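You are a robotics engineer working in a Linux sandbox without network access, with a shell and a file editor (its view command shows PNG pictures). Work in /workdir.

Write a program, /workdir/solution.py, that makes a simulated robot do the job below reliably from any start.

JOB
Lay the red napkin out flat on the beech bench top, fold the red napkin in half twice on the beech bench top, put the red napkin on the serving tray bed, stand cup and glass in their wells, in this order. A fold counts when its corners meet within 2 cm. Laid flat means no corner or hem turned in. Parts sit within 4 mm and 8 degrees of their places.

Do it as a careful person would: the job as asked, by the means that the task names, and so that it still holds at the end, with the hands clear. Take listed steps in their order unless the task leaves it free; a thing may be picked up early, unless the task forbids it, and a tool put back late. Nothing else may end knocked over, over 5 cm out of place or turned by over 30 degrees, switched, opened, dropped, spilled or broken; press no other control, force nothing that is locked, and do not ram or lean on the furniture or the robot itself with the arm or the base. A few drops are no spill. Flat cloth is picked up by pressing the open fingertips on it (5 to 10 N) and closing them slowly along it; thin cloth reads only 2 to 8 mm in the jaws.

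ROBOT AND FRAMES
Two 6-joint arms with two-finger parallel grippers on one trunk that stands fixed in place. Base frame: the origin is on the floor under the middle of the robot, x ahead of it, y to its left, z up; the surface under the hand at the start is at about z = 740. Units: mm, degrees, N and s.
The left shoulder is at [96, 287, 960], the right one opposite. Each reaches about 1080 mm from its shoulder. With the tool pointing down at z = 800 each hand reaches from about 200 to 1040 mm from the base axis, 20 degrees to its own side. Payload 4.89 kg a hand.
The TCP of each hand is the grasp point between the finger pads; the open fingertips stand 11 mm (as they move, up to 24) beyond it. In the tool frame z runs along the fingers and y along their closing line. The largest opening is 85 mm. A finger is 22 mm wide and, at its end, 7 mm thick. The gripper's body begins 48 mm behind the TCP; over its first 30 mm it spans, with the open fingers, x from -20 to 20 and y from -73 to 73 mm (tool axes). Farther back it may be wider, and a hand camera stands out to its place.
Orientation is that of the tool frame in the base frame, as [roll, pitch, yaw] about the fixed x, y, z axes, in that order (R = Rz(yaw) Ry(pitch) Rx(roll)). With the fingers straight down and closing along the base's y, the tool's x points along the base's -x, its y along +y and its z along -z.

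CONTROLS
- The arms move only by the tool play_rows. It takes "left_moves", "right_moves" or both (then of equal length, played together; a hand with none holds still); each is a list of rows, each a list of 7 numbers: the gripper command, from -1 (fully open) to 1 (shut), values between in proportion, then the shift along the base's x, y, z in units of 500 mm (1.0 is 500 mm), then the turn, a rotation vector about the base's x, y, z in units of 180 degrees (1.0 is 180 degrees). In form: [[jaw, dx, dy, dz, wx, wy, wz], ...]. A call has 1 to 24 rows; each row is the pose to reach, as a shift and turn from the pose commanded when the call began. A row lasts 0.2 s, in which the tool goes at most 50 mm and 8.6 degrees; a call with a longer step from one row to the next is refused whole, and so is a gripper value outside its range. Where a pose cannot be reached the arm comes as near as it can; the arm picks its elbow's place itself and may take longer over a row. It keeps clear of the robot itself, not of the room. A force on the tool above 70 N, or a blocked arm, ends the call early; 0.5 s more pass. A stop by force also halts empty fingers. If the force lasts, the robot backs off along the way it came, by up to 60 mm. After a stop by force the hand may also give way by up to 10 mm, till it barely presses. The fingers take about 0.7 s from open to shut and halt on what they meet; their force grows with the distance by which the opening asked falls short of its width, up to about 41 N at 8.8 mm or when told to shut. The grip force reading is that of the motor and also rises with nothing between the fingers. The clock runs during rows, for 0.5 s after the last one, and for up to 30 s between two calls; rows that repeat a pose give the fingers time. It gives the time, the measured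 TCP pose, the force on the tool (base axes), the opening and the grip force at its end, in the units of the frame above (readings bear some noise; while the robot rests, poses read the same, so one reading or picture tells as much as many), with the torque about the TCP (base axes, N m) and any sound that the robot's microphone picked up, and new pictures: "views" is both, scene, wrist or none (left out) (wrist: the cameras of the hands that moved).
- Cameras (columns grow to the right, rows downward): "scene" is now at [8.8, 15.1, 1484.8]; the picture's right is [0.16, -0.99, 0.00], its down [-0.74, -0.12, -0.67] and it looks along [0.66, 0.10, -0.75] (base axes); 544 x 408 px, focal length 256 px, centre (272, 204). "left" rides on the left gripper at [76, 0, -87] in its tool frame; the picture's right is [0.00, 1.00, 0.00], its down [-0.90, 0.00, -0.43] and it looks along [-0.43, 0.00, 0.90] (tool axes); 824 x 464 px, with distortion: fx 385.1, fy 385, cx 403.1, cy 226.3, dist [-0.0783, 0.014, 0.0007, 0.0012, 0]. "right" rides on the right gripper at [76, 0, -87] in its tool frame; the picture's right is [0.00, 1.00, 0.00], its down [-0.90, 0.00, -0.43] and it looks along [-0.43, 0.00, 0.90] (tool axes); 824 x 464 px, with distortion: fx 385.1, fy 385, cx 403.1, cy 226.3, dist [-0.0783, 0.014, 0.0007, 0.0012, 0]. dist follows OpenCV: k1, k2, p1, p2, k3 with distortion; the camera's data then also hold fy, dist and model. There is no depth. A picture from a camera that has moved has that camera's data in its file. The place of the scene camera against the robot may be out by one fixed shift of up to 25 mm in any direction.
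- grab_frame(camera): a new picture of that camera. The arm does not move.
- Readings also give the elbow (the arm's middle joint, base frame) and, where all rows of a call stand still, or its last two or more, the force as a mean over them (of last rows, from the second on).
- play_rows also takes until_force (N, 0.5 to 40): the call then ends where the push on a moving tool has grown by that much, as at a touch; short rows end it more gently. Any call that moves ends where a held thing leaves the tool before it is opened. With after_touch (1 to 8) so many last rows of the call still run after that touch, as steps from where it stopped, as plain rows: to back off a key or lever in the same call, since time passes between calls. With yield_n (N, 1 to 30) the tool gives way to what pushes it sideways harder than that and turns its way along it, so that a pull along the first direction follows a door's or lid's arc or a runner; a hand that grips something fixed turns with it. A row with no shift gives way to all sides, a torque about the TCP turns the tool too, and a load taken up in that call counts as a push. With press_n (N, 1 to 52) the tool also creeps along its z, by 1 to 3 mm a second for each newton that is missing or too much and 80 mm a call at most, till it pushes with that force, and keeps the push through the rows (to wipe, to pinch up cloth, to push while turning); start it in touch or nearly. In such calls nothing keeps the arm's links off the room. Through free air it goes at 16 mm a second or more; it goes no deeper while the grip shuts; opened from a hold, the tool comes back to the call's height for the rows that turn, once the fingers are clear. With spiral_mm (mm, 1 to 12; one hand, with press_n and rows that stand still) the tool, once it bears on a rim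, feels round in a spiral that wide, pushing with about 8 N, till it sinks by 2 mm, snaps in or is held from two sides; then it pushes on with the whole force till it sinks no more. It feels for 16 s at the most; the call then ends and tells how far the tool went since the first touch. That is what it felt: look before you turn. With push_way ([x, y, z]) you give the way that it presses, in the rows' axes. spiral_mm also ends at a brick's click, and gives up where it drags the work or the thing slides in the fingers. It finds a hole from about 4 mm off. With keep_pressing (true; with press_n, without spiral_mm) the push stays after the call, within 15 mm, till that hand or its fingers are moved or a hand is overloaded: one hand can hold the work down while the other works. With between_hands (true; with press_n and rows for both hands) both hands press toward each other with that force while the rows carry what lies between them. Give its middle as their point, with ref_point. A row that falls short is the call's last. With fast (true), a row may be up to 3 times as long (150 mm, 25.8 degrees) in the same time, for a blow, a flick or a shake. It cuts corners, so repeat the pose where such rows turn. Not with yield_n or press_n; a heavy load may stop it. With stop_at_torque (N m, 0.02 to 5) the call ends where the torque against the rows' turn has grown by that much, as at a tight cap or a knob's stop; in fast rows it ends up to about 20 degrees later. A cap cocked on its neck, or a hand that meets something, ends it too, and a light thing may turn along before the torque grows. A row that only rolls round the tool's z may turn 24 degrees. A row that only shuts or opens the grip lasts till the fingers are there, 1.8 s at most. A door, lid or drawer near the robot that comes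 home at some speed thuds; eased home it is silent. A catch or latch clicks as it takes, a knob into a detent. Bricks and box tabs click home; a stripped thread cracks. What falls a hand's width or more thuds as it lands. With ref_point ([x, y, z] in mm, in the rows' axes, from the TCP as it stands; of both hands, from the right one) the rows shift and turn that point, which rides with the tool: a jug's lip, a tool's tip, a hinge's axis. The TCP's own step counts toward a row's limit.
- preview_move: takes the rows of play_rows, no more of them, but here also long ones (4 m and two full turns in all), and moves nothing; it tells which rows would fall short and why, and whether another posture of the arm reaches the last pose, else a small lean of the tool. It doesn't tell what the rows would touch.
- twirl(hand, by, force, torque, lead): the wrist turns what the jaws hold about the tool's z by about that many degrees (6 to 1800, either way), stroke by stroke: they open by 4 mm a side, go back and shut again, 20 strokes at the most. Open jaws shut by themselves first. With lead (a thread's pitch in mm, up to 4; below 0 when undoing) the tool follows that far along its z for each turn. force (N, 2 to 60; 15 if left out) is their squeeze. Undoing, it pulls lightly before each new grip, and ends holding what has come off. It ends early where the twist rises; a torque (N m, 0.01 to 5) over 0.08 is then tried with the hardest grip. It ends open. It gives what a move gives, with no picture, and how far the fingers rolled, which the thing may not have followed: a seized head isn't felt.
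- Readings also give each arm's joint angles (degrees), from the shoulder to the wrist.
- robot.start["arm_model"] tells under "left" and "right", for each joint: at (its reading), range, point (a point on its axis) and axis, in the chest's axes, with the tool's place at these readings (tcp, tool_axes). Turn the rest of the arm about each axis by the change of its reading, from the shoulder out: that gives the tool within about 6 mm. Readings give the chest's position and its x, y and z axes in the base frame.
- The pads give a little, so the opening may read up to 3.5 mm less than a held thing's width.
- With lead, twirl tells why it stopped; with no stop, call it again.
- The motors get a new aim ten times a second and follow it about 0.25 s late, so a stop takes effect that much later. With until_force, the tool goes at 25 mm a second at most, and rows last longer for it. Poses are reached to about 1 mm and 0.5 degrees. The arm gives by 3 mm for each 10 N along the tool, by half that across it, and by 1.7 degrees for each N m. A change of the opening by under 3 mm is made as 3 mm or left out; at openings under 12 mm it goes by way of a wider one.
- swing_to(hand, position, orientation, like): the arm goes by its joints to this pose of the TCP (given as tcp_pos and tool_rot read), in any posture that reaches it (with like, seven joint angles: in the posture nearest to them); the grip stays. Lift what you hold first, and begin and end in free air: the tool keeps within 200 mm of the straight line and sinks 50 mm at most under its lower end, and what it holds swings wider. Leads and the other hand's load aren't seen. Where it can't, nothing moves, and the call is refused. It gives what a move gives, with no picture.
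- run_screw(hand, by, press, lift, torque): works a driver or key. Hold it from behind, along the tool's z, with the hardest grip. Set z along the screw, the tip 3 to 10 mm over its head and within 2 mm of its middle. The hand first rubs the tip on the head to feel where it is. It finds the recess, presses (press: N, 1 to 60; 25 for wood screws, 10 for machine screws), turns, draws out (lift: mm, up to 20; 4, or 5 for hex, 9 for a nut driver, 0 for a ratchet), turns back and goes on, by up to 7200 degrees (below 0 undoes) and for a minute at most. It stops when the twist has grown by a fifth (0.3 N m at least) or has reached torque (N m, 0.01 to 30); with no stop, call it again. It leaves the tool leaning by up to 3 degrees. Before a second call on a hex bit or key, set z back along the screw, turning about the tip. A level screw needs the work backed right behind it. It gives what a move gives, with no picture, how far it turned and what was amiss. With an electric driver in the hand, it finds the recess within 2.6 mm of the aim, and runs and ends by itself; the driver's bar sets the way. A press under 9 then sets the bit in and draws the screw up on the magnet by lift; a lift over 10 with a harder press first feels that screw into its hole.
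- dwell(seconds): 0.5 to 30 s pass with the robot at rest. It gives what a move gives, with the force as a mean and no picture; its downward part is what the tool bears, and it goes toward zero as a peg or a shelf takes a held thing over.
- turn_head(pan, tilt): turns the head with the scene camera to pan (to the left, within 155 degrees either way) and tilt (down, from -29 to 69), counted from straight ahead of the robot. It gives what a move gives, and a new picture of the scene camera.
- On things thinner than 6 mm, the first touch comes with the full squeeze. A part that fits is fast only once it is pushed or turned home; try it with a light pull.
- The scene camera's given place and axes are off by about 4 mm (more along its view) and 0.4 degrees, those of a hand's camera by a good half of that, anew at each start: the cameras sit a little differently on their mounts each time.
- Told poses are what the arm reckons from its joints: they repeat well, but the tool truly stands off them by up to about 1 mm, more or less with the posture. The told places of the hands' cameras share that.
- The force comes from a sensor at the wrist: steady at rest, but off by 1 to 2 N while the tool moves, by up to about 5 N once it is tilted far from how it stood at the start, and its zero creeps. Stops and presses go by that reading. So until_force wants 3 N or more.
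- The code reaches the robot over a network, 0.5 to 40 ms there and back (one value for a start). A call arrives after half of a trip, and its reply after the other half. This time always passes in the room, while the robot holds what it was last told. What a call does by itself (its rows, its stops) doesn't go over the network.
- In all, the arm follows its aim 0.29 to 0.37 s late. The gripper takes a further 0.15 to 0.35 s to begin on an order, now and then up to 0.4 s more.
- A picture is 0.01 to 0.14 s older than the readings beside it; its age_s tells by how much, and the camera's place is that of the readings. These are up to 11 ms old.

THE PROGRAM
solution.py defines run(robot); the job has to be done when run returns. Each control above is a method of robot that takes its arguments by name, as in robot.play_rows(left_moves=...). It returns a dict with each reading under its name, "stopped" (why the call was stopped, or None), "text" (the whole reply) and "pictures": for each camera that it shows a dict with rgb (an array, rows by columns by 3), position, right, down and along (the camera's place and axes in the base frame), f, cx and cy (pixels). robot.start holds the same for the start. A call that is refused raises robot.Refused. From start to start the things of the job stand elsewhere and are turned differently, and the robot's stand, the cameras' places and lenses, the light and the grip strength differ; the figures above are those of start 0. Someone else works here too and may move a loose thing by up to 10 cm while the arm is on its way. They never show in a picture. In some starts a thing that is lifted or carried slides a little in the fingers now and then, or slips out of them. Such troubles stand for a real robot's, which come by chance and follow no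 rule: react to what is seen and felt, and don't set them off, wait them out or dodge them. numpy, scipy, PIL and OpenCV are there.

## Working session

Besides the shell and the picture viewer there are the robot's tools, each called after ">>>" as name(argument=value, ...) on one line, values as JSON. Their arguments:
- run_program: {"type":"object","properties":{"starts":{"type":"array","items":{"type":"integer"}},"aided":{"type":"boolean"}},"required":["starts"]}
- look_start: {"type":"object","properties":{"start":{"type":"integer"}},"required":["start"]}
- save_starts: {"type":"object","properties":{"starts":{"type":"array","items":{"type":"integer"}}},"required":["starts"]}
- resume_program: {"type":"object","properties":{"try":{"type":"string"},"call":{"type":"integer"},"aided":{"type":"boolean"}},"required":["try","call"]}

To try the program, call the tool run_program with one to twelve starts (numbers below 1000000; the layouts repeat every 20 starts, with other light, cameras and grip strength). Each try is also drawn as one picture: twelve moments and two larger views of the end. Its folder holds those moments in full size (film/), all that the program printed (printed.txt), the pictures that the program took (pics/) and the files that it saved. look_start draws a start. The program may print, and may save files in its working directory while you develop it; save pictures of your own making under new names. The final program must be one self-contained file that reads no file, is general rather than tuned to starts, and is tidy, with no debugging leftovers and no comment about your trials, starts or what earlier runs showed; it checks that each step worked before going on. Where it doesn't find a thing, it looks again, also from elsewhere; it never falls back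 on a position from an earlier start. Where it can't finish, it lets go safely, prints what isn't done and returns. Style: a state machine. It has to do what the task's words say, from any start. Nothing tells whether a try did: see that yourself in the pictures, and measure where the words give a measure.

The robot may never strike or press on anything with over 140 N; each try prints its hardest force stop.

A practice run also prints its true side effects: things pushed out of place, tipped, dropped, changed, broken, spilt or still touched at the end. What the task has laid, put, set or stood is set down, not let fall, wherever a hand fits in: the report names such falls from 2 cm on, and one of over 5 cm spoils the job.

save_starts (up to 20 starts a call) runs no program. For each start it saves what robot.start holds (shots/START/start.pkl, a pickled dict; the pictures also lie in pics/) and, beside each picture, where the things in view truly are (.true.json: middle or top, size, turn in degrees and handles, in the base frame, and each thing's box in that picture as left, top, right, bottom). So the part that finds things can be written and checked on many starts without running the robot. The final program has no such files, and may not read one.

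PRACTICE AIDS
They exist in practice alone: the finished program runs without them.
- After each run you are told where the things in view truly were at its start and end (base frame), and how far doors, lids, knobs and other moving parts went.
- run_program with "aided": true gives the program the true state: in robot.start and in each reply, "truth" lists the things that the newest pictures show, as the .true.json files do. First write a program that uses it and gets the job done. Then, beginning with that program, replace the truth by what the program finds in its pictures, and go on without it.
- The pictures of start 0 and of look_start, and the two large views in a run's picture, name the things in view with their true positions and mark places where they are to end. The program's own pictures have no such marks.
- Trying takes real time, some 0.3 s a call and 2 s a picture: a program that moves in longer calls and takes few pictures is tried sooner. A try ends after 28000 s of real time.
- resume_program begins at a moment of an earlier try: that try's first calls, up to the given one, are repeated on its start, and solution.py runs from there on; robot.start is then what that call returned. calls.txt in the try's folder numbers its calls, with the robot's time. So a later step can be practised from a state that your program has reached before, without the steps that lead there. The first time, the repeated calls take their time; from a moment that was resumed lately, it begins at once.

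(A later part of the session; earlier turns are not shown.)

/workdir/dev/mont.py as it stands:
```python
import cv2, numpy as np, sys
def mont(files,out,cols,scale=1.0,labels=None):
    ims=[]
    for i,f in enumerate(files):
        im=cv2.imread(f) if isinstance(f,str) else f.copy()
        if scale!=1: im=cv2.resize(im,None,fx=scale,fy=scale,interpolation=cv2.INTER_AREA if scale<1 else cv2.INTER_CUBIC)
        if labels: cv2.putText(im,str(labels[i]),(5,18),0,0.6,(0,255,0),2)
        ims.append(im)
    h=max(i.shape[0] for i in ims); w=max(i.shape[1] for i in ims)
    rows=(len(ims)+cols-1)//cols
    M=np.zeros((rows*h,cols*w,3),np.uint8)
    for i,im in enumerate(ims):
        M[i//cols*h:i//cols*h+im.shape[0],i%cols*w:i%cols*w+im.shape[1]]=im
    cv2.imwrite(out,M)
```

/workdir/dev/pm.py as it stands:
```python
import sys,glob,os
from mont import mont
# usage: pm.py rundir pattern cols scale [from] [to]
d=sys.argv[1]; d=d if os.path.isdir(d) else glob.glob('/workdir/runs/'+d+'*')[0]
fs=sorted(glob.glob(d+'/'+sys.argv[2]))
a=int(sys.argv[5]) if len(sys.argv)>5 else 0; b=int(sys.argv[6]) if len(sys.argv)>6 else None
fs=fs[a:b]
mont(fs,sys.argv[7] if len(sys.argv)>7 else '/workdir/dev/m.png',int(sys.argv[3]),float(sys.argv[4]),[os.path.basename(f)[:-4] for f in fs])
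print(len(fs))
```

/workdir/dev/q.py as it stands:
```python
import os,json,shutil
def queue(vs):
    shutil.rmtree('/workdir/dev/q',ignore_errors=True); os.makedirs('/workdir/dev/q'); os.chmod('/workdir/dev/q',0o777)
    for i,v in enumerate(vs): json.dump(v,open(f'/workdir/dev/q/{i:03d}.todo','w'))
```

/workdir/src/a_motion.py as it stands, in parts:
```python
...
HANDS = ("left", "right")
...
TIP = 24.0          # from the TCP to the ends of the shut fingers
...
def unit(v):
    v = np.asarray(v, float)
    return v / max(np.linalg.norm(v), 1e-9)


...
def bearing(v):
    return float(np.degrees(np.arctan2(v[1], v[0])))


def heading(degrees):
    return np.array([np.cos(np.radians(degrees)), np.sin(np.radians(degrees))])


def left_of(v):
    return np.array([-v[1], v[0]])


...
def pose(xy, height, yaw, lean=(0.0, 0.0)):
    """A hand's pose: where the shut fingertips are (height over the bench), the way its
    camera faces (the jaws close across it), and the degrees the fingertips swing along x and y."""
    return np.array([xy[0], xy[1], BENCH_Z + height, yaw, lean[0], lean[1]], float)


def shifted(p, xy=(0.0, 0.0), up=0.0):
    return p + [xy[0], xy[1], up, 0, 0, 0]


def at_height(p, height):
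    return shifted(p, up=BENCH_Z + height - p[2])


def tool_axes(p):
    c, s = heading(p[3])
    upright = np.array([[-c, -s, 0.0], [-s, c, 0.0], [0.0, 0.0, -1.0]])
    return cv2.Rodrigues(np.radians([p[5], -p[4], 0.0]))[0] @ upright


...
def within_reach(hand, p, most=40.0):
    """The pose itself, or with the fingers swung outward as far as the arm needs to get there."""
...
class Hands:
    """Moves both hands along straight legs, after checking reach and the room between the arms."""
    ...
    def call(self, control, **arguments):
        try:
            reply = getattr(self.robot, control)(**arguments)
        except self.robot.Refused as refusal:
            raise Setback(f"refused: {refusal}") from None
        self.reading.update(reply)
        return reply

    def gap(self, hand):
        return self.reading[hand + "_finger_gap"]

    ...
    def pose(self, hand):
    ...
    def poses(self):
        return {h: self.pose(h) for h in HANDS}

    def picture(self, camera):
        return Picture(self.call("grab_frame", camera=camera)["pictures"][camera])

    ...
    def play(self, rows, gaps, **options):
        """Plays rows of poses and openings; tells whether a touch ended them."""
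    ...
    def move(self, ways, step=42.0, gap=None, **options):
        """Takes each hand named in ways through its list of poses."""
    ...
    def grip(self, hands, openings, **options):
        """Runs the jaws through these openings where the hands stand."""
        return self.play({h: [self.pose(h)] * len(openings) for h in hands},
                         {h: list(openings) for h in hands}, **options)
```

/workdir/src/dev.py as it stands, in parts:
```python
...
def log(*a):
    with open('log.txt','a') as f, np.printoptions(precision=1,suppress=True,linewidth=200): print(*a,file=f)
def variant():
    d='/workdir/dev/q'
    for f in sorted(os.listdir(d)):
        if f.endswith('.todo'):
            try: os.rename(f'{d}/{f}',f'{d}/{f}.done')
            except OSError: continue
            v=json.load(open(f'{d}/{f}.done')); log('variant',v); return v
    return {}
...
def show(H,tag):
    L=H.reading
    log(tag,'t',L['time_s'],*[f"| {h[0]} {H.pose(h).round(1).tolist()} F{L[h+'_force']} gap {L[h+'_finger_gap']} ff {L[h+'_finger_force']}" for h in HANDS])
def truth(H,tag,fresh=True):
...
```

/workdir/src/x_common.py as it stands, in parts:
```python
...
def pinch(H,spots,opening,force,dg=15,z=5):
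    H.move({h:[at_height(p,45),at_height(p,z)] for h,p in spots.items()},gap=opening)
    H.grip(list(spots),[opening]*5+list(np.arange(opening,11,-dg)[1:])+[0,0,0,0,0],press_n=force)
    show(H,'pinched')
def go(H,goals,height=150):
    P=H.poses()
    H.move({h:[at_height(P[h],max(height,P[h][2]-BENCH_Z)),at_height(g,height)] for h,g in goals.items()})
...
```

>>> resume_program(try="031_start9", call=57, aided=true)

```text
start 9: the program ran to its end; ended at 165 s after 15 calls; force stops 0; side effects: none; picture: runs/044_start9/film.png
truly, at the start (base frame, mm): red napkin middle [718.0, -240.0, 748.0], its own corners [[676.0, -117.0, 741.0], [771.0, -291.0, 758.0], [730.0, -193.0, 755.0], [845.0, -234.0, 749.0]], 36% lying open; beech bench top top [730.0, 200.0, 740.0], turned 90.0 degrees; serving tray bed top [629.0, 534.0, 746.0], turned 112.0 degrees; serving tray middle [590.0, 518.0, 747.0], turned 112.0 degrees; orange demitasse cup middle [486.0, -177.0, 767.0], turned 161.0 degrees; small water glass middle [481.0, -285.0, 778.0], turned 95.0 degrees; almond cookie box middle [435.0, -470.0, 759.0], turned -3.0 degrees; shipping label middle [675.0, -525.0, 815.0], turned -90.0 degrees
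truly, at the end (base frame, mm): red napkin middle [584.0, 135.0, 745.0], its own corners [[658.0, 59.0, 741.0], [687.0, 75.0, 741.0], [681.0, 61.0, 742.0], [661.0, 53.0, 745.0]], 27% lying open; beech bench top top [730.0, 200.0, 740.0], turned 90.0 degrees; serving tray bed top [629.0, 534.0, 746.0], turned 112.0 degrees; serving tray middle [590.0, 518.0, 747.0], turned 112.0 degrees; orange demitasse cup middle [486.0, -177.0, 767.0], turned 161.0 degrees; small water glass middle [481.0, -285.0, 778.0], turned 95.0 degrees
```

>>> resume_program(try="031_start9", call=57, aided=true)

```text
start 9: the program ran to its end; ended at 170 s after 15 calls; force stops 0; side effects: none; picture: runs/045_start9/film.png
truly, at the start (base frame, mm): red napkin middle [718.0, -240.0, 748.0], its own corners [[676.0, -117.0, 741.0], [771.0, -291.0, 758.0], [730.0, -193.0, 755.0], [845.0, -234.0, 749.0]], 36% lying open; beech bench top top [730.0, 200.0, 740.0], turned 90.0 degrees; serving tray bed top [629.0, 534.0, 746.0], turned 112.0 degrees; serving tray middle [590.0, 518.0, 747.0], turned 112.0 degrees; orange demitasse cup middle [486.0, -177.0, 767.0], turned 161.0 degrees; small water glass middle [481.0, -285.0, 778.0], turned 95.0 degrees; almond cookie box middle [435.0, -470.0, 759.0], turned -3.0 degrees; shipping label middle [675.0, -525.0, 815.0], turned -90.0 degrees
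truly, at the end (base frame, mm): red napkin middle [578.0, 135.0, 744.0], its own corners [[683.0, 71.0, 744.0], [674.0, 66.0, 744.0], [667.0, 57.0, 746.0], [671.0, 64.0, 741.0]], 27% lying open; beech bench top top [730.0, 200.0, 740.0], turned 90.0 degrees; serving tray bed top [629.0, 534.0, 746.0], turned 112.0 degrees; serving tray middle [590.0, 518.0, 747.0], turned 112.0 degrees; orange demitasse cup middle [486.0, -177.0, 767.0], turned 161.0 degrees; small water glass middle [481.0, -285.0, 778.0], turned 95.0 degrees
```

>>> resume_program(try="031_start9", call=57, aided=true)

```text
start 9: the program ran to its end; ended at 164 s after 15 calls; force stops 0; side effects: none; picture: runs/046_start9/film.png
truly, at the start (base frame, mm): red napkin middle [718.0, -240.0, 748.0], its own corners [[676.0, -117.0, 741.0], [771.0, -291.0, 758.0], [730.0, -193.0, 755.0], [845.0, -234.0, 749.0]], 36% lying open; beech bench top top [730.0, 200.0, 740.0], turned 90.0 degrees; serving tray bed top [629.0, 534.0, 746.0], turned 112.0 degrees; serving tray middle [590.0, 518.0, 747.0], turned 112.0 degrees; orange demitasse cup middle [486.0, -177.0, 767.0], turned 161.0 degrees; small water glass middle [481.0, -285.0, 778.0], turned 95.0 degrees; almond cookie box middle [435.0, -470.0, 759.0], turned -3.0 degrees; shipping label middle [675.0, -525.0, 815.0], turned -90.0 degrees
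truly, at the end (base frame, mm): red napkin middle [585.0, 132.0, 744.0], its own corners [[678.0, 65.0, 741.0], [684.0, 65.0, 753.0], [665.0, 41.0, 752.0], [635.0, 54.0, 751.0]], 28% lying open; beech bench top top [730.0, 200.0, 740.0], turned 90.0 degrees; serving tray bed top [629.0, 534.0, 746.0], turned 112.0 degrees; serving tray middle [590.0, 518.0, 747.0], turned 112.0 degrees; orange demitasse cup middle [486.0, -177.0, 767.0], turned 161.0 degrees; small water glass middle [481.0, -285.0, 778.0], turned 95.0 degrees
```

```bash
cd /workdir/dev; for r in 044 045 046; do cat ../runs/${r}_start9/log.txt | grep -v 'T start'| cut -c1-180; done
```

```text
variant {'ina': 18, 'inb': 40, 'd2': -1, 'gap2': 52, 'tilt': 25, 'path': [[30, 190, 0.6], [130, 135, 0.6], [240, 28, 1], [265, 10, 1]], 'back': 120, 'hl': 0.6, 'apart': 0, 'off': 3
pinched t 147.9 | l [656.7, 212.8, 741.7, -85.3, 0.5, -0.5] F[0.8, -1.4, 10.2] gap 8.0 ff 17.0 | r [666.0, 96.3, 742.5, 94.8, -0.1, 0.2] F[-2.2, 0.9, 9.8] gap 3.2 ff 16.5
gaps [2.4, 2.9]
T hang t 153.5 [[768, 70, 774], [791, 81, 773], [789, 70, 782], [767, 63, 788]] open 0.06 top 955.0 pairs [14.4 15.7 33.5]
T off t 160.3 [[658, 59, 741], [687, 75, 741], [681, 61, 742], [661, 53, 745]] open 0.27 top 769.0 pairs [ 7.8 15.3 34.3]
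variant {'ina': 18, 'inb': 40, 'd2': -1, 'gap2': 76, 'tilt': 25, 'path': [[30, 190, 0.6], [130, 135, 0.6], [240, 28, 1], [265, 10, 1]], 'back': 120, 'hl': 0.6, 'apart': 0, 'off': 3
pinched t 152.7 | l [656.3, 212.8, 744.4, -85.3, 0.4, -0.3] F[-0.1, -0.9, 9.2] gap 6.1 ff 33.7 | r [666.7, 96.2, 742.6, 94.8, 0.2, 0.3] F[0.8, -1.0, 9.5] gap 4.8 ff 8.2
gaps [2.9, 2.9]
T hang t 158.4 [[777, 83, 773], [795, 76, 791], [794, 69, 799], [778, 71, 785]] open 0.06 top 969.0 pairs [10.7 17.  34.1]
T off t 165.3 [[683, 71, 744], [674, 66, 744], [667, 57, 746], [671, 64, 741]] open 0.27 top 763.0 pairs [ 4.7  9.5 21.4]
variant {'ina': 18, 'inb': 40, 'd2': -1, 'gap2': 64, 'tilt': 25, 'path': [[30, 190, 0.6], [130, 135, 0.6], [240, 28, 1], [265, 10, 1]], 'back': 120, 'hl': 0.6, 'apart': 0, 'off': 3
pinched t 147.5 | l [657.1, 212.7, 741.5, -84.9, 0.4, -0.6] F[-0.3, -0.6, 9.7] gap 2.9 ff 13.8 | r [666.1, 96.8, 742.6, 94.8, 0.2, 0.3] F[0.3, 1.3, 9.5] gap 2.9 ff 13.6
gaps [2.9, 2.9]
T hang t 153.1 [[776, 77, 774], [799, 76, 777], [794, 55, 800], [771, 58, 792]] open 0.07 top 969.0 pairs [23.2 24.5 38.5]
T off t 160.0 [[678, 65, 741], [684, 65, 753], [665, 41, 752], [635, 54, 751]] open 0.28 top 760.0 pairs [13.4 29.4 50.3]
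```

```bash
cd /workdir/src; cat > x_z1.py <<'EOF'
def run(robot):
    v=variant(); H=Hands(robot); oc=truth(H,'start')[:,:2]; op=v['op']; c=op/2+v['tail']
    A=(oc[1]+oc[2])/2; B=(oc[0]+oc[3])/2; u=unit(A-B); d=left_of(u)
    b=B+u*c+d*v['w']; a=B+u*(c+4)+d*(172-18)
    sp={'left':pose(a,0,bearing(-d)),'right':pose(b,0,bearing(d))}
    H.move({'left':[pose(a+[0,150],150,-45)],'right':[pose(b-[0,150],150,45)]}); go(H,sp)
    pinch(H,sp,op,10); truth(H,'pinched')
    L=353-c-op/2; P=H.poses()
    def way(pts,step=25,**k): H.move({h:[within_reach(h,shifted(at_height(P[h],z),u*s)) for s,z in pts] for h in HANDS},step=step,**k)
    way([(80,120),(200,L+30),(-20,L+30)],30); H.call('dwell',seconds=1.5); truth(H,'hang'); log('gaps',[H.gap(h) for h in HANDS])
    half=(L+v['tail'])/2
    way([(10,L+10),(100,L-40),(210,L-half-15)]); o=truth(H,'lower')[:,:2]
    s2=((o[1]+o[2])/2-P['right'][:2])@u+v['tail']
    way([(s2+half-v['tail'],L-half-8),(s2+0.5*(L-half),0.68*(L-half)),(s2,v['hover'])],20); o=truth(H,'hover',True)[:,:2]; H.picture('right'); H.picture('left')
    Q=H.poses(); tgt=(o[1]+o[2])/2; e=tgt+u*v['tail']+d*v['w']-Q['right'][:2]; log('corr',e)
    H.move({h:[shifted(Q[h],e),at_height(shifted(Q[h],e),10)] for h in HANDS},step=6)
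    H.grip(HANDS,[0]*5,press_n=v['press']); truth(H,'pressed'); H.picture('right'); Q=H.poses()
    ops=list(np.arange(12,op+v.get('more',0),8))+[op+v.get('more',0)]*3
    H.play({h:[shifted(Q[h],u*o_/2) for o_ in ([0]+ops)[:-1]] for h in HANDS},{h:ops for h in HANDS},press_n=v['press']); truth(H,'wiped'); H.picture('right')
    H.move({h:[shifted(H.pose(h),up=70)] for h in HANDS},step=15); oc=truth(H,'off')[:,:2]; H.picture('right')
    H.move({'left':[pose([550,450],250,0)],'right':[pose(oc.mean(0)+u*87,230,0,(-10,0))]},gap=85); H.picture('right')
EOF
cat a_motion.py dev.py x_common.py x_z1.py > ../solution.py; cd ../dev; python3 -c "
from q import queue
queue([dict(op=64,tail=12,w=22,hover=30,press=4)])"
```

```text
(no output)
```

>>> resume_program(try="031_start9", call=57, aided=true)

```text
start 9: the program ran to its end; ended at 174 s after 27 calls; force stops 0; side effects: none; picture: runs/047_start9/film.png
truly, at the start (base frame, mm): red napkin middle [718.0, -240.0, 748.0], its own corners [[676.0, -117.0, 741.0], [771.0, -291.0, 758.0], [730.0, -193.0, 755.0], [845.0, -234.0, 749.0]], 36% lying open; beech bench top top [730.0, 200.0, 740.0], turned 90.0 degrees; serving tray bed top [629.0, 534.0, 746.0], turned 112.0 degrees; serving tray middle [590.0, 518.0, 747.0], turned 112.0 degrees; orange demitasse cup middle [486.0, -177.0, 767.0], turned 161.0 degrees; small water glass middle [481.0, -285.0, 778.0], turned 95.0 degrees; almond cookie box middle [435.0, -470.0, 759.0], turned -3.0 degrees; shipping label middle [675.0, -525.0, 815.0], turned -90.0 degrees
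truly, at the end (base frame, mm): red napkin middle [608.0, 120.0, 746.0], its own corners [[591.0, 48.0, 743.0], [543.0, 43.0, 741.0], [561.0, 22.0, 745.0], [529.0, 26.0, 741.0]], 26% lying open; beech bench top top [730.0, 200.0, 740.0], turned 90.0 degrees; serving tray bed top [629.0, 534.0, 746.0], turned 112.0 degrees; serving tray middle [590.0, 518.0, 747.0], turned 112.0 degrees; orange demitasse cup middle [486.0, -177.0, 767.0], turned 161.0 degrees; small water glass middle [481.0, -285.0, 778.0], turned 95.0 degrees
```

```bash
cd /workdir/dev; for r in 047; do cat ../runs/${r}_start9/log.txt | grep -v 'T start'| cut -c1-180; done; python3 pm.py 047 'pics/*t.png' 3 0.7 -6
```

```text
variant {'op': 64, 'tail': 12, 'w': 22, 'hover': 30, 'press': 4}
pinched t 148.4 | l [523.6, 198.4, 741.9, -85.5, 0.0, -0.1] F[0.9, -1.1, 8.4] gap 3.2 ff 11.0 | r [530.9, 67.4, 742.7, 94.9, 0.2, 0.4] F[0.1, 1.5, 10.5] gap 3.5 ff 14.0
T pinched t 148.4 [[506, 47, 740], [813, 61, 741], [815, 57, 742], [518, 40, 741]] open 0.45 top 769.0 pairs [  4.6  13.9 309.2]
T hang t 155.3 [[501, 44, 1015], [511, 35, 757], [512, 19, 764], [498, 39, 1032]] open 0.05 top 1069.0 pairs [ 17.5  18.  275.3]
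gaps [3.2, 3.2]
T lower t 158.8 [[730, 64, 830], [542, 45, 743], [557, 25, 750], [728, 59, 847]] open 0.33 top 884.0 pairs [ 17.8  26.  213.6]
T hover t 161.9 [[559, 49, 744], [537, 45, 741], [555, 24, 747], [547, 43, 760]] open 0.24 top 797.0 pairs [20.9 21.6 28.3]
corr [ -2.7 -12. ]
T pressed t 165.7 [[582, 49, 743], [536, 43, 741], [555, 23, 746], [543, 32, 742]] open 0.24 top 775.0 pairs [13.1 15.5 46.4]
T wiped t 168.8 [[589, 48, 742], [542, 44, 740], [560, 23, 742], [545, 34, 741]] open 0.25 top 771.0 pairs [10.5 18.6 47.2]
T off t 170.6 [[590, 48, 743], [543, 43, 741], [561, 22, 745], [529, 26, 741]] open 0.26 top 773.0 pairs [22.  27.9 64.9]
6
```

View /workdir/dev/m.png

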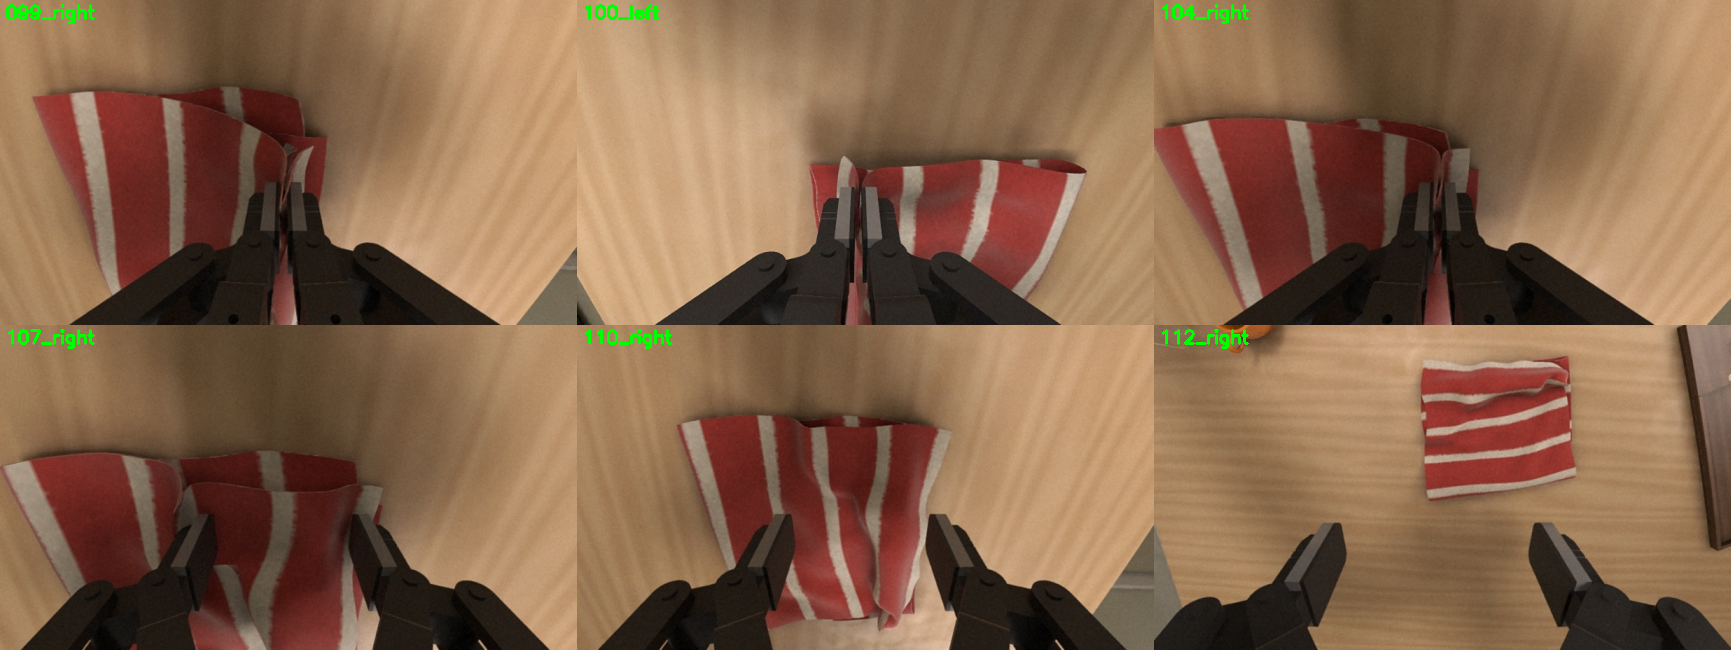

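```bash
cd /workdir/src; cat > x_g3.py <<'EOF'
def looking(xy,height,yaw,back=25.0):
    p=pose(xy,height,yaw,-back*heading(yaw))
    p[:3]-=tool_axes(p)@np.array([76,0,-87-TIP])
    return p
def run(robot):
    v=variant(); H=Hands(robot); oc=truth(H,'start')[:,:2]
    A=(oc[1]+oc[2])/2; B=(oc[0]+oc[3])/2; u=unit(A-B); d=left_of(u)
    H.move({'right':[looking(B-d*210+u*30,170,bearing(d),-30)]},gap=85)
    p=pose(B+u*22+d*(176-v['in']),0,bearing(u)-180+v.get('yaw',8))
    go(H,{'left':p},100); H.move({'left':[at_height(p,5)]},gap=v['op']); H.picture('left')
    H.grip(['left'],[v['op']]*5+[v['op']-15,0,0,0],press_n=7); show(H,'pinched'); H.picture('left')
    P=H.pose('left')
    for a,b,z in v['poses']:
        H.move({'left':[shifted(at_height(P,z),u*a-d*b)]},step=20); truth(H,str((a,b,z))); H.picture('right')
    show(H,'end')
EOF
cat a_motion.py dev.py x_common.py x_g3.py > ../solution.py; cd ../dev; python3 -c "
from q import queue
queue([{'in':12,'op':44,'poses':[(20,20,70),(60,60,112),(90,90,112),(70,100,140),(40,120,160),(10,135,175),(10,135,200)]}])"
```

```text
(no output)
```

>>> resume_program(try="031_start9", call=57, aided=true)

```text
start 9: the program ran to its end; ended at 160 s after 28 calls; force stops 0; side effects: et napkin is still touched; picture: runs/048_start9/film.png
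truly, at the start (base frame, mm): red napkin middle [718.0, -240.0, 748.0], its own corners [[676.0, -117.0, 741.0], [771.0, -291.0, 758.0], [730.0, -193.0, 755.0], [845.0, -234.0, 749.0]], 36% lying open; beech bench top top [730.0, 200.0, 740.0], turned 90.0 degrees; serving tray bed top [629.0, 534.0, 746.0], turned 112.0 degrees; serving tray middle [590.0, 518.0, 747.0], turned 112.0 degrees; orange demitasse cup middle [486.0, -177.0, 767.0], turned 161.0 degrees; small water glass middle [481.0, -285.0, 778.0], turned 95.0 degrees; almond cookie box middle [435.0, -470.0, 759.0], turned -3.0 degrees; shipping label middle [675.0, -525.0, 815.0], turned -90.0 degrees
truly, at the end (base frame, mm): red napkin middle [610.0, 95.0, 803.0], its own corners [[469.0, 100.0, 789.0], [763.0, 74.0, 742.0], [766.0, 72.0, 742.0], [510.0, 94.0, 784.0]], 29% lying open; beech bench top top [730.0, 200.0, 740.0], turned 90.0 degrees; serving tray bed top [629.0, 534.0, 746.0], turned 112.0 degrees; serving tray middle [590.0, 518.0, 747.0], turned 112.0 degrees; orange demitasse cup middle [486.0, -177.0, 767.0], turned 161.0 degrees; small water glass middle [481.0, -285.0, 778.0], turned 95.0 degrees; almond cookie box middle [435.0, -470.0, 759.0], turned -3.0 degrees
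```

```bash
cd /workdir/dev; for r in 048; do cat ../runs/${r}_start9/log.txt | cut -c1-180; done; python3 pm.py 048 'pics/*t.png' 3 0.65 -9
```

```text
variant {'in': 12, 'op': 44, 'poses': [[20, 20, 70], [60, 60, 112], [90, 90, 112], [70, 100, 140], [40, 120, 160], [10, 135, 175], [10, 135, 200]]}
T start t 132.3 [[483, 44, 741], [842, 73, 743], [845, 69, 743], [493, 38, 743]] open 0.52 top 755.0 pairs [  5.   11.8 362.9]
pinched t 151.3 | l [496.8, 206.1, 741.6, -167.1, 0.5, -0.2] F[0.4, 1.5, 7.0] gap 2.4 ff 7.5 | r [524.7, -44.5, 852.4, 94.9, -2.3, 30.0] F[-0.7, 0.6, -1.1] gap 85.1 ff 0.1
T (20, 20, 70) t 152.8 [[476, 60, 741], [835, 71, 742], [837, 67, 743], [484, 56, 742]] open 0.49 top 821.0 pairs [  4.6   9.  361.1]
T (60, 60, 112) t 154.3 [[481, 94, 741], [835, 71, 742], [838, 67, 742], [493, 84, 742]] open 0.42 top 866.0 pairs [  5.   15.7 358. ]
T (90, 90, 112) t 155.6 [[496, 116, 741], [835, 71, 742], [838, 67, 742], [506, 93, 749]] open 0.39 top 866.0 pairs [  5.   26.3 345.5]
T (70, 100, 140) t 156.8 [[505, 122, 741], [835, 71, 742], [837, 67, 742], [517, 101, 743]] open 0.35 top 893.0 pairs [  4.5  24.3 336.5]
T (40, 120, 160) t 158.1 [[496, 100, 747], [822, 79, 742], [825, 76, 743], [535, 82, 741]] open 0.33 top 913.0 pairs [  4.4  43.4 329.9]
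T (10, 135, 175) t 159.2 [[470, 89, 761], [784, 79, 742], [787, 77, 742], [511, 76, 756]] open 0.32 top 929.0 pairs [  3.6  43.3 317.8]
T (10, 135, 200) t 160.3 [[469, 100, 789], [763, 74, 742], [766, 72, 742], [509, 94, 784]] open 0.29 top 953.0 pairs [  3.6  40.8 302. ]
end t 160.3 | l [518.4, 72.5, 940.0, -166.9, 0.5, -0.2] F[-0.4, 0.2, -0.4] gap 2.4 ff 6.1 | r [524.8, -44.5, 852.3, 94.9, -2.3, 30.0] F[-0.3, 0.4, -1.0] gap 85.1 ff 0.0
9
```

View /workdir/dev/m.png

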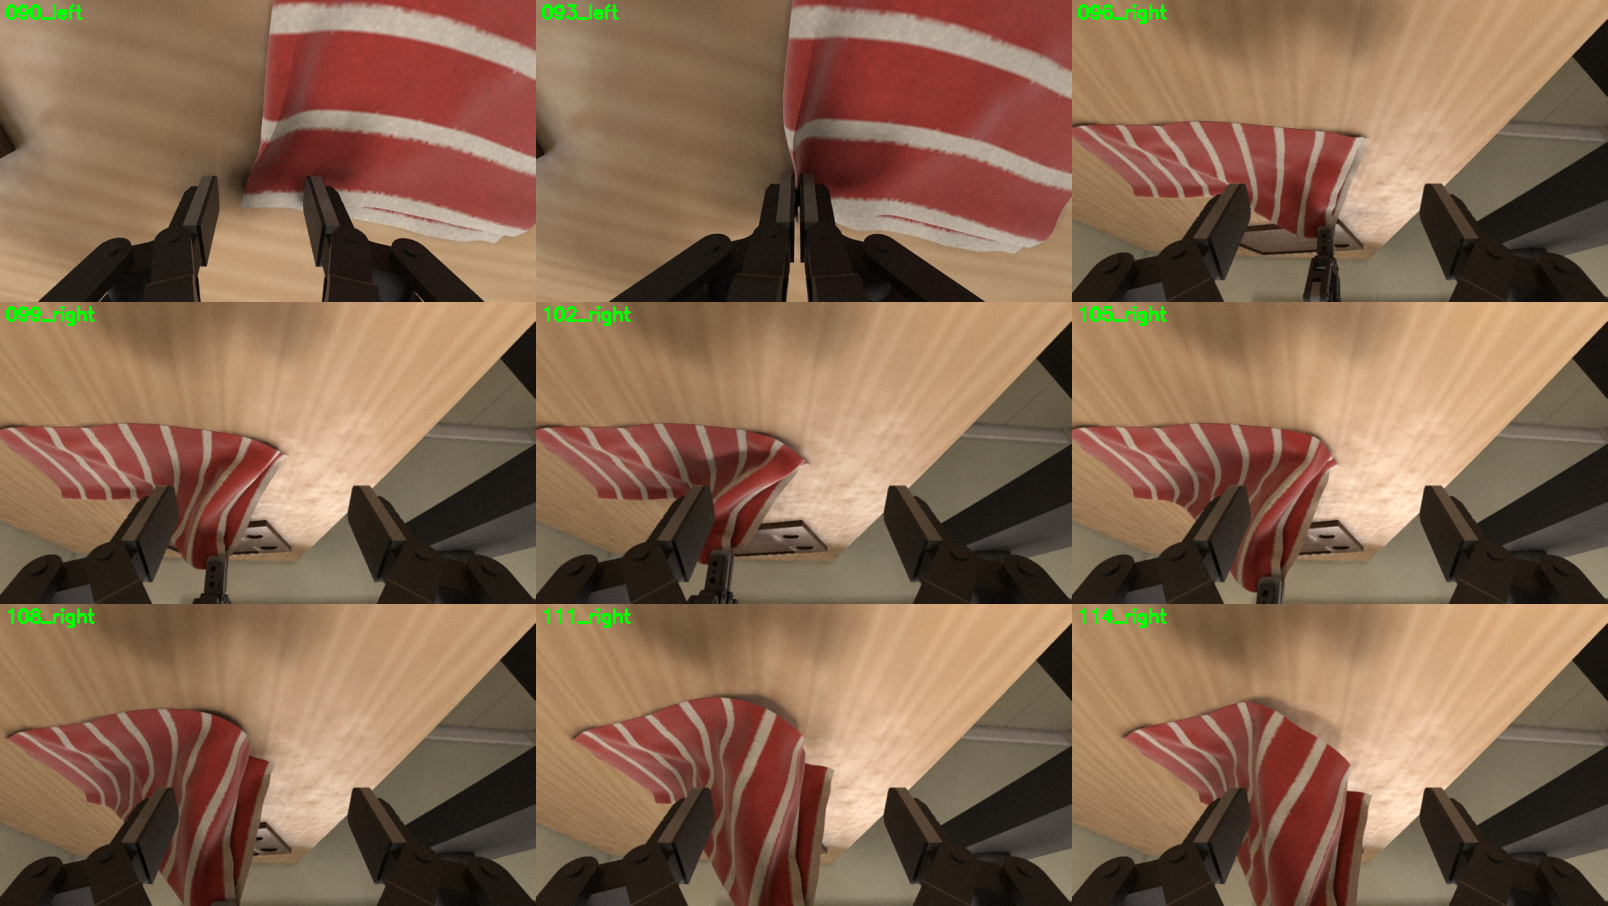

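```bash
cd /workdir; ls; ls src dev; cat src/a_motion.py
```

```text
dev
pics
runs
shots
solution.py
src
start0
dev:
e1.py
e10.py
e11.py
e2.py
e3.py
e4.py
e5.py
e6.py
e7.py
e8.py
e9.py
geo.py
lib0.py
m.png
m1.png
m2.png
mont.py
nap.png
pm.py
q
q.py
scene0.png
scene1.png
t1.py
vt.py

src:
a_motion.py
b_vision.py
dev.py
x_common.py
x_f1.py
x_f2.py
x_f3.py
x_f4.py
x_f5.py
x_f6.py
x_g1.py
x_g2.py
x_g3.py
x_p1.py
x_p2.py
x_s1.py
x_z1.py
import itertools

import cv2
import numpy as np
from scipy import ndimage, optimize
from scipy.spatial.distance import cdist
from scipy.spatial.transform import Rotation

HANDS = ("left", "right")
SIDE = {"left": 1, "right": -1}
BENCH_Z = 740.0
TIP = 24.0          # from the TCP to the ends of the shut fingers
OPEN = 85.0
UP = np.array([0.0, 0.0, 1.0])


class Setback(Exception):
    """A step did not work; the state machine looks again and decides anew."""


# ------------------------------------------------------------------ geometry

def unit(v):
    v = np.asarray(v, float)
    return v / max(np.linalg.norm(v), 1e-9)


def norm(v):
    return float(np.linalg.norm(v))


def bearing(v):
    return float(np.degrees(np.arctan2(v[1], v[0])))


def heading(degrees):
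    return np.array([np.cos(np.radians(degrees)), np.sin(np.radians(degrees))])


def left_of(v):
    return np.array([-v[1], v[0]])


def wrap(degrees, period=360.0):
    return (degrees + period / 2) % period - period / 2


def other(hand):
    return HANDS[hand == "left"]


def pose(xy, height, yaw, lean=(0.0, 0.0)):
    """A hand's pose: where the shut fingertips are (height over the bench), the way its
    camera faces (the jaws close across it), and the degrees the fingertips swing along x and y."""
    return np.array([xy[0], xy[1], BENCH_Z + height, yaw, lean[0], lean[1]], float)


def shifted(p, xy=(0.0, 0.0), up=0.0):
    return p + [xy[0], xy[1], up, 0, 0, 0]


def at_height(p, height):
    return shifted(p, up=BENCH_Z + height - p[2])


def tool_axes(p):
    c, s = heading(p[3])
    upright = np.array([[-c, -s, 0.0], [-s, c, 0.0], [0.0, 0.0, -1.0]])
    return cv2.Rodrigues(np.radians([p[5], -p[4], 0.0]))[0] @ upright


# ------------------------------------------------------------------ the arms' shape

class Arm:
    """Where the links of one arm stand for a pose of its hand."""
    UPPER, FORE, OFFSET, WRIST, TOOL = 425.0, 392.0, 134.0, 100.0, 242.0

    def __init__(self, hand, p):
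        self.side, self.p, self.axes = SIDE[hand], p, tool_axes(p)
        self.base = self.base_of(hand)
        z = self.axes[:, 2]
        self.wrist = p[:3] - (TIP + self.TOOL) * z
        out = (self.wrist - self.base)[:2]
        self.azimuth = bearing(out) + self.side * np.degrees(
            np.arcsin(min(1.0, self.OFFSET / norm(out))))
        c, s = heading(self.azimuth)
        self.ahead, self.across = np.array([c, s, 0.0]), np.array([-s, c, 0.0])
        self.knuckle = unit([-z[2] * c, -z[2] * s, z[0] * c + z[1] * s])
        end = self.wrist - self.WRIST * self.knuckle - self.base
        self.span = np.array([end @ self.ahead, end[2]])
        roll = bearing([-self.axes[:, 0] @ self.knuckle, self.axes[:, 1] @ -self.knuckle])
        self.roll = p[3] - self.azimuth + wrap(roll - p[3] + self.azimuth)

    @staticmethod
    def base_of(hand):
        return np.array([60.0, 420.0 * SIDE[hand], 960.0])

    def spare_reach(self):
        return min(self.UPPER + self.FORE - 8 - norm(self.span), self.span[0] - 190)

    def is_possible(self):
        return self.spare_reach() >= 0 and abs(self.roll) <= 171

    def spheres(self):
        """Centres and radii of balls that together cover the forearm, wrist, gripper and camera."""
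        x, y, z = self.axes.T
        d = min(norm(self.span), self.UPPER + self.FORE)
        rise = bearing(self.span) + np.degrees(np.arccos(np.clip(
            (d * d + self.UPPER ** 2 - self.FORE ** 2) / (2 * d * self.UPPER), -1, 1)))
        c, s = heading(rise)
        elbow = self.base + self.UPPER * (c * self.ahead + s * UP)
        inward = -self.side * self.across
        end = self.base + self.span[0] * self.ahead + self.span[1] * UP
        joint, tip = end + self.OFFSET * inward, self.p[:3]
        rods = [(elbow, elbow + 150 * inward, 60, 4), (elbow, end, 46, 10),
                (end - 25 * inward, joint, 44, 5), (joint - 25 * self.knuckle, self.wrist, 44, 4),
                (self.wrist - 25 * z, tip - 115 * z, 44, 6),
                (tip - 80 * z - 52 * y, tip - 80 * z + 52 * y, 24, 4),
                (tip - 40 * z - 35 * y, tip - 40 * z + 35 * y, 18, 3),
                (tip - 125 * z + 80 * x - 20 * y, tip - 125 * z + 80 * x + 20 * y, 32, 2)]
        centres = [a + (b - a) * np.linspace(0, 1, n)[:, None] for a, b, _, n in rods]
        return np.vstack(centres), np.concatenate([[r] * n for _, _, r, n in rods])


def clearance(left, right):
    (a, ra), (b, rb) = Arm("left", left).spheres(), Arm("right", right).spheres()
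    return float((cdist(a, b) - ra[:, None] - rb).min())


def within_reach(hand, p, most=40.0):
    """The pose itself, or with the fingers swung outward as far as the arm needs to get there."""
    outward = np.r_[0, 0, 0, 0, unit(p[:2] - Arm.base_of(hand)[:2])]
    for swing in np.arange(0.0, most + 1, 4.0):
        if Arm(hand, p + swing * outward).spare_reach() >= 6:
            return p + swing * outward
    return p


def nearest_yaw(hand, p, period=360.0, prefer=None):
    """The same grip, turned by whole periods so that the wrist stays within its range."""
    middle = Arm(hand, p).azimuth
    yaws = [y for y in p[3] + period * np.arange(-8, 9) if abs(y - middle) <= 162]
    prefer = middle if prefer is None else prefer
    q = p.copy()
    q[3] = min(yaws, key=lambda y: abs(y - prefer)) if yaws else middle + wrap(p[3] - middle)
    return q


# ------------------------------------------------------------------ moving

class Hands:
    """Moves both hands along straight legs, after checking reach and the room between the arms."""
    ROOM = 15.0

    def __init__(self, robot):
        self.robot, self.reading = robot, dict(robot.start)
        self.jaw = {h: min(self.gap(h), OPEN) if self.gap(h) > 12 else 0.0 for h in HANDS}

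    def call(self, control, **arguments):
        try:
            reply = getattr(self.robot, control)(**arguments)
        except self.robot.Refused as refusal:
            raise Setback(f"refused: {refusal}") from None
        self.reading.update(reply)
        return reply

    def gap(self, hand):
        return self.reading[hand + "_finger_gap"]

    def force(self, hand):
        return np.array(self.reading[hand + "_force"], float)

    def pose(self, hand):
        axes = Rotation.from_euler("xyz", self.reading[hand + "_tool_rot"], degrees=True).as_matrix()
        z = axes[:, 2]
        lean = unit(z[:2]) * np.degrees(np.arccos(np.clip(-z[2], -1, 1)))
        upright = cv2.Rodrigues(np.radians([-lean[1], lean[0], 0.0]))[0] @ axes
        p = np.r_[self.reading[hand + "_tcp_pos"] + TIP * z, bearing(-upright[:, 0]), lean]
        arm = Arm(hand, p)
        p[3] += wrap(arm.roll) - arm.roll
        return p

    def poses(self):
        return {h: self.pose(h) for h in HANDS}

    def picture(self, camera):
        return Picture(self.call("grab_frame", camera=camera)["pictures"][camera])

    @staticmethod
    def rows(start, ways, step):
        """For each hand the poses, row by row, that lead from start through its waypoints."""
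        rows, last = {h: [] for h in ways}, dict(start)
        for goals in zip(*ways.values()):
            changes = {h: goal - last[h] for h, goal in zip(ways, goals)}
            count = int(np.ceil(max(max((norm(c[:3]) + 0.42 * norm(c[4:])) / step,
                                        (abs(c[3]) + norm(c[4:])) / 7.5, 1) for c in changes.values())))
            for h, change in changes.items():
                rows[h] += [last[h] + change * k / count for k in range(1, count + 1)]
                last[h] = rows[h][-1]
        return rows

    @classmethod
    def is_free(cls, start, ways, step=45.0):
        rows = cls.rows(start, ways, step)
        least = min(cls.ROOM, clearance(start["left"], start["right"]) - 1)
        for poses in zip(*rows.values()):
            now = {**start, **dict(zip(rows, poses))}
            if not all(Arm(h, now[h]).is_possible() for h in rows):
                return False
            if clearance(now["left"], now["right"]) < least:
                return False
        return True

    def play(self, rows, gaps, **options):
        """Plays rows of poses and openings; tells whether a touch ended them."""
        total = len(next(iter(rows.values())))
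        for first in range(0, total, 24):
            moves = {}
            for h in rows:
                now = self.pose(h)
                axes = tool_axes(now)
                moves[h + "_moves"] = []
                for p, gap in zip(rows[h][first:first + 24], gaps[h][first:first + 24]):
                    goal = tool_axes(p)
                    shift = (p[:3] - TIP * goal[:, 2]) - (now[:3] - TIP * axes[:, 2])
                    turn = Rotation.from_matrix(goal @ axes.T).as_rotvec()
                    moves[h + "_moves"].append([1 - 2 * gap / OPEN, *shift / 500, *turn / np.pi])
                    self.jaw[h] = gap
            reply = self.call("play_rows", **moves, **options)
            if reply["stopped"] and "until_force" in options:
                return True
            if reply["stopped"]:
                raise Setback(f"stopped: {reply['stopped']}")
            if any(norm(self.pose(h)[:2] - rows[h][:first + 24][-1][:2]) > 15 for h in rows):
                raise Setback("a hand fell short of its aim")
        return False

    def move(self, ways, step=42.0, gap=None, **options):
        """Takes each hand named in ways through its list of poses."""
        start = self.poses()
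        if not self.is_free(start, ways):
            log('NOT FREE', start, ways)  #dev
            raise Setback("the way is out of reach or too near the other arm")
        rows = self.rows(start, ways, step)
        gaps = {h: [self.jaw[h] if gap is None else gap] * len(rows[h]) for h in rows}
        return self.play(rows, gaps, **options)

    def grip(self, hands, openings, **options):
        """Runs the jaws through these openings where the hands stand."""
        return self.play({h: [self.pose(h)] * len(openings) for h in hands},
                         {h: list(openings) for h in hands}, **options)
```

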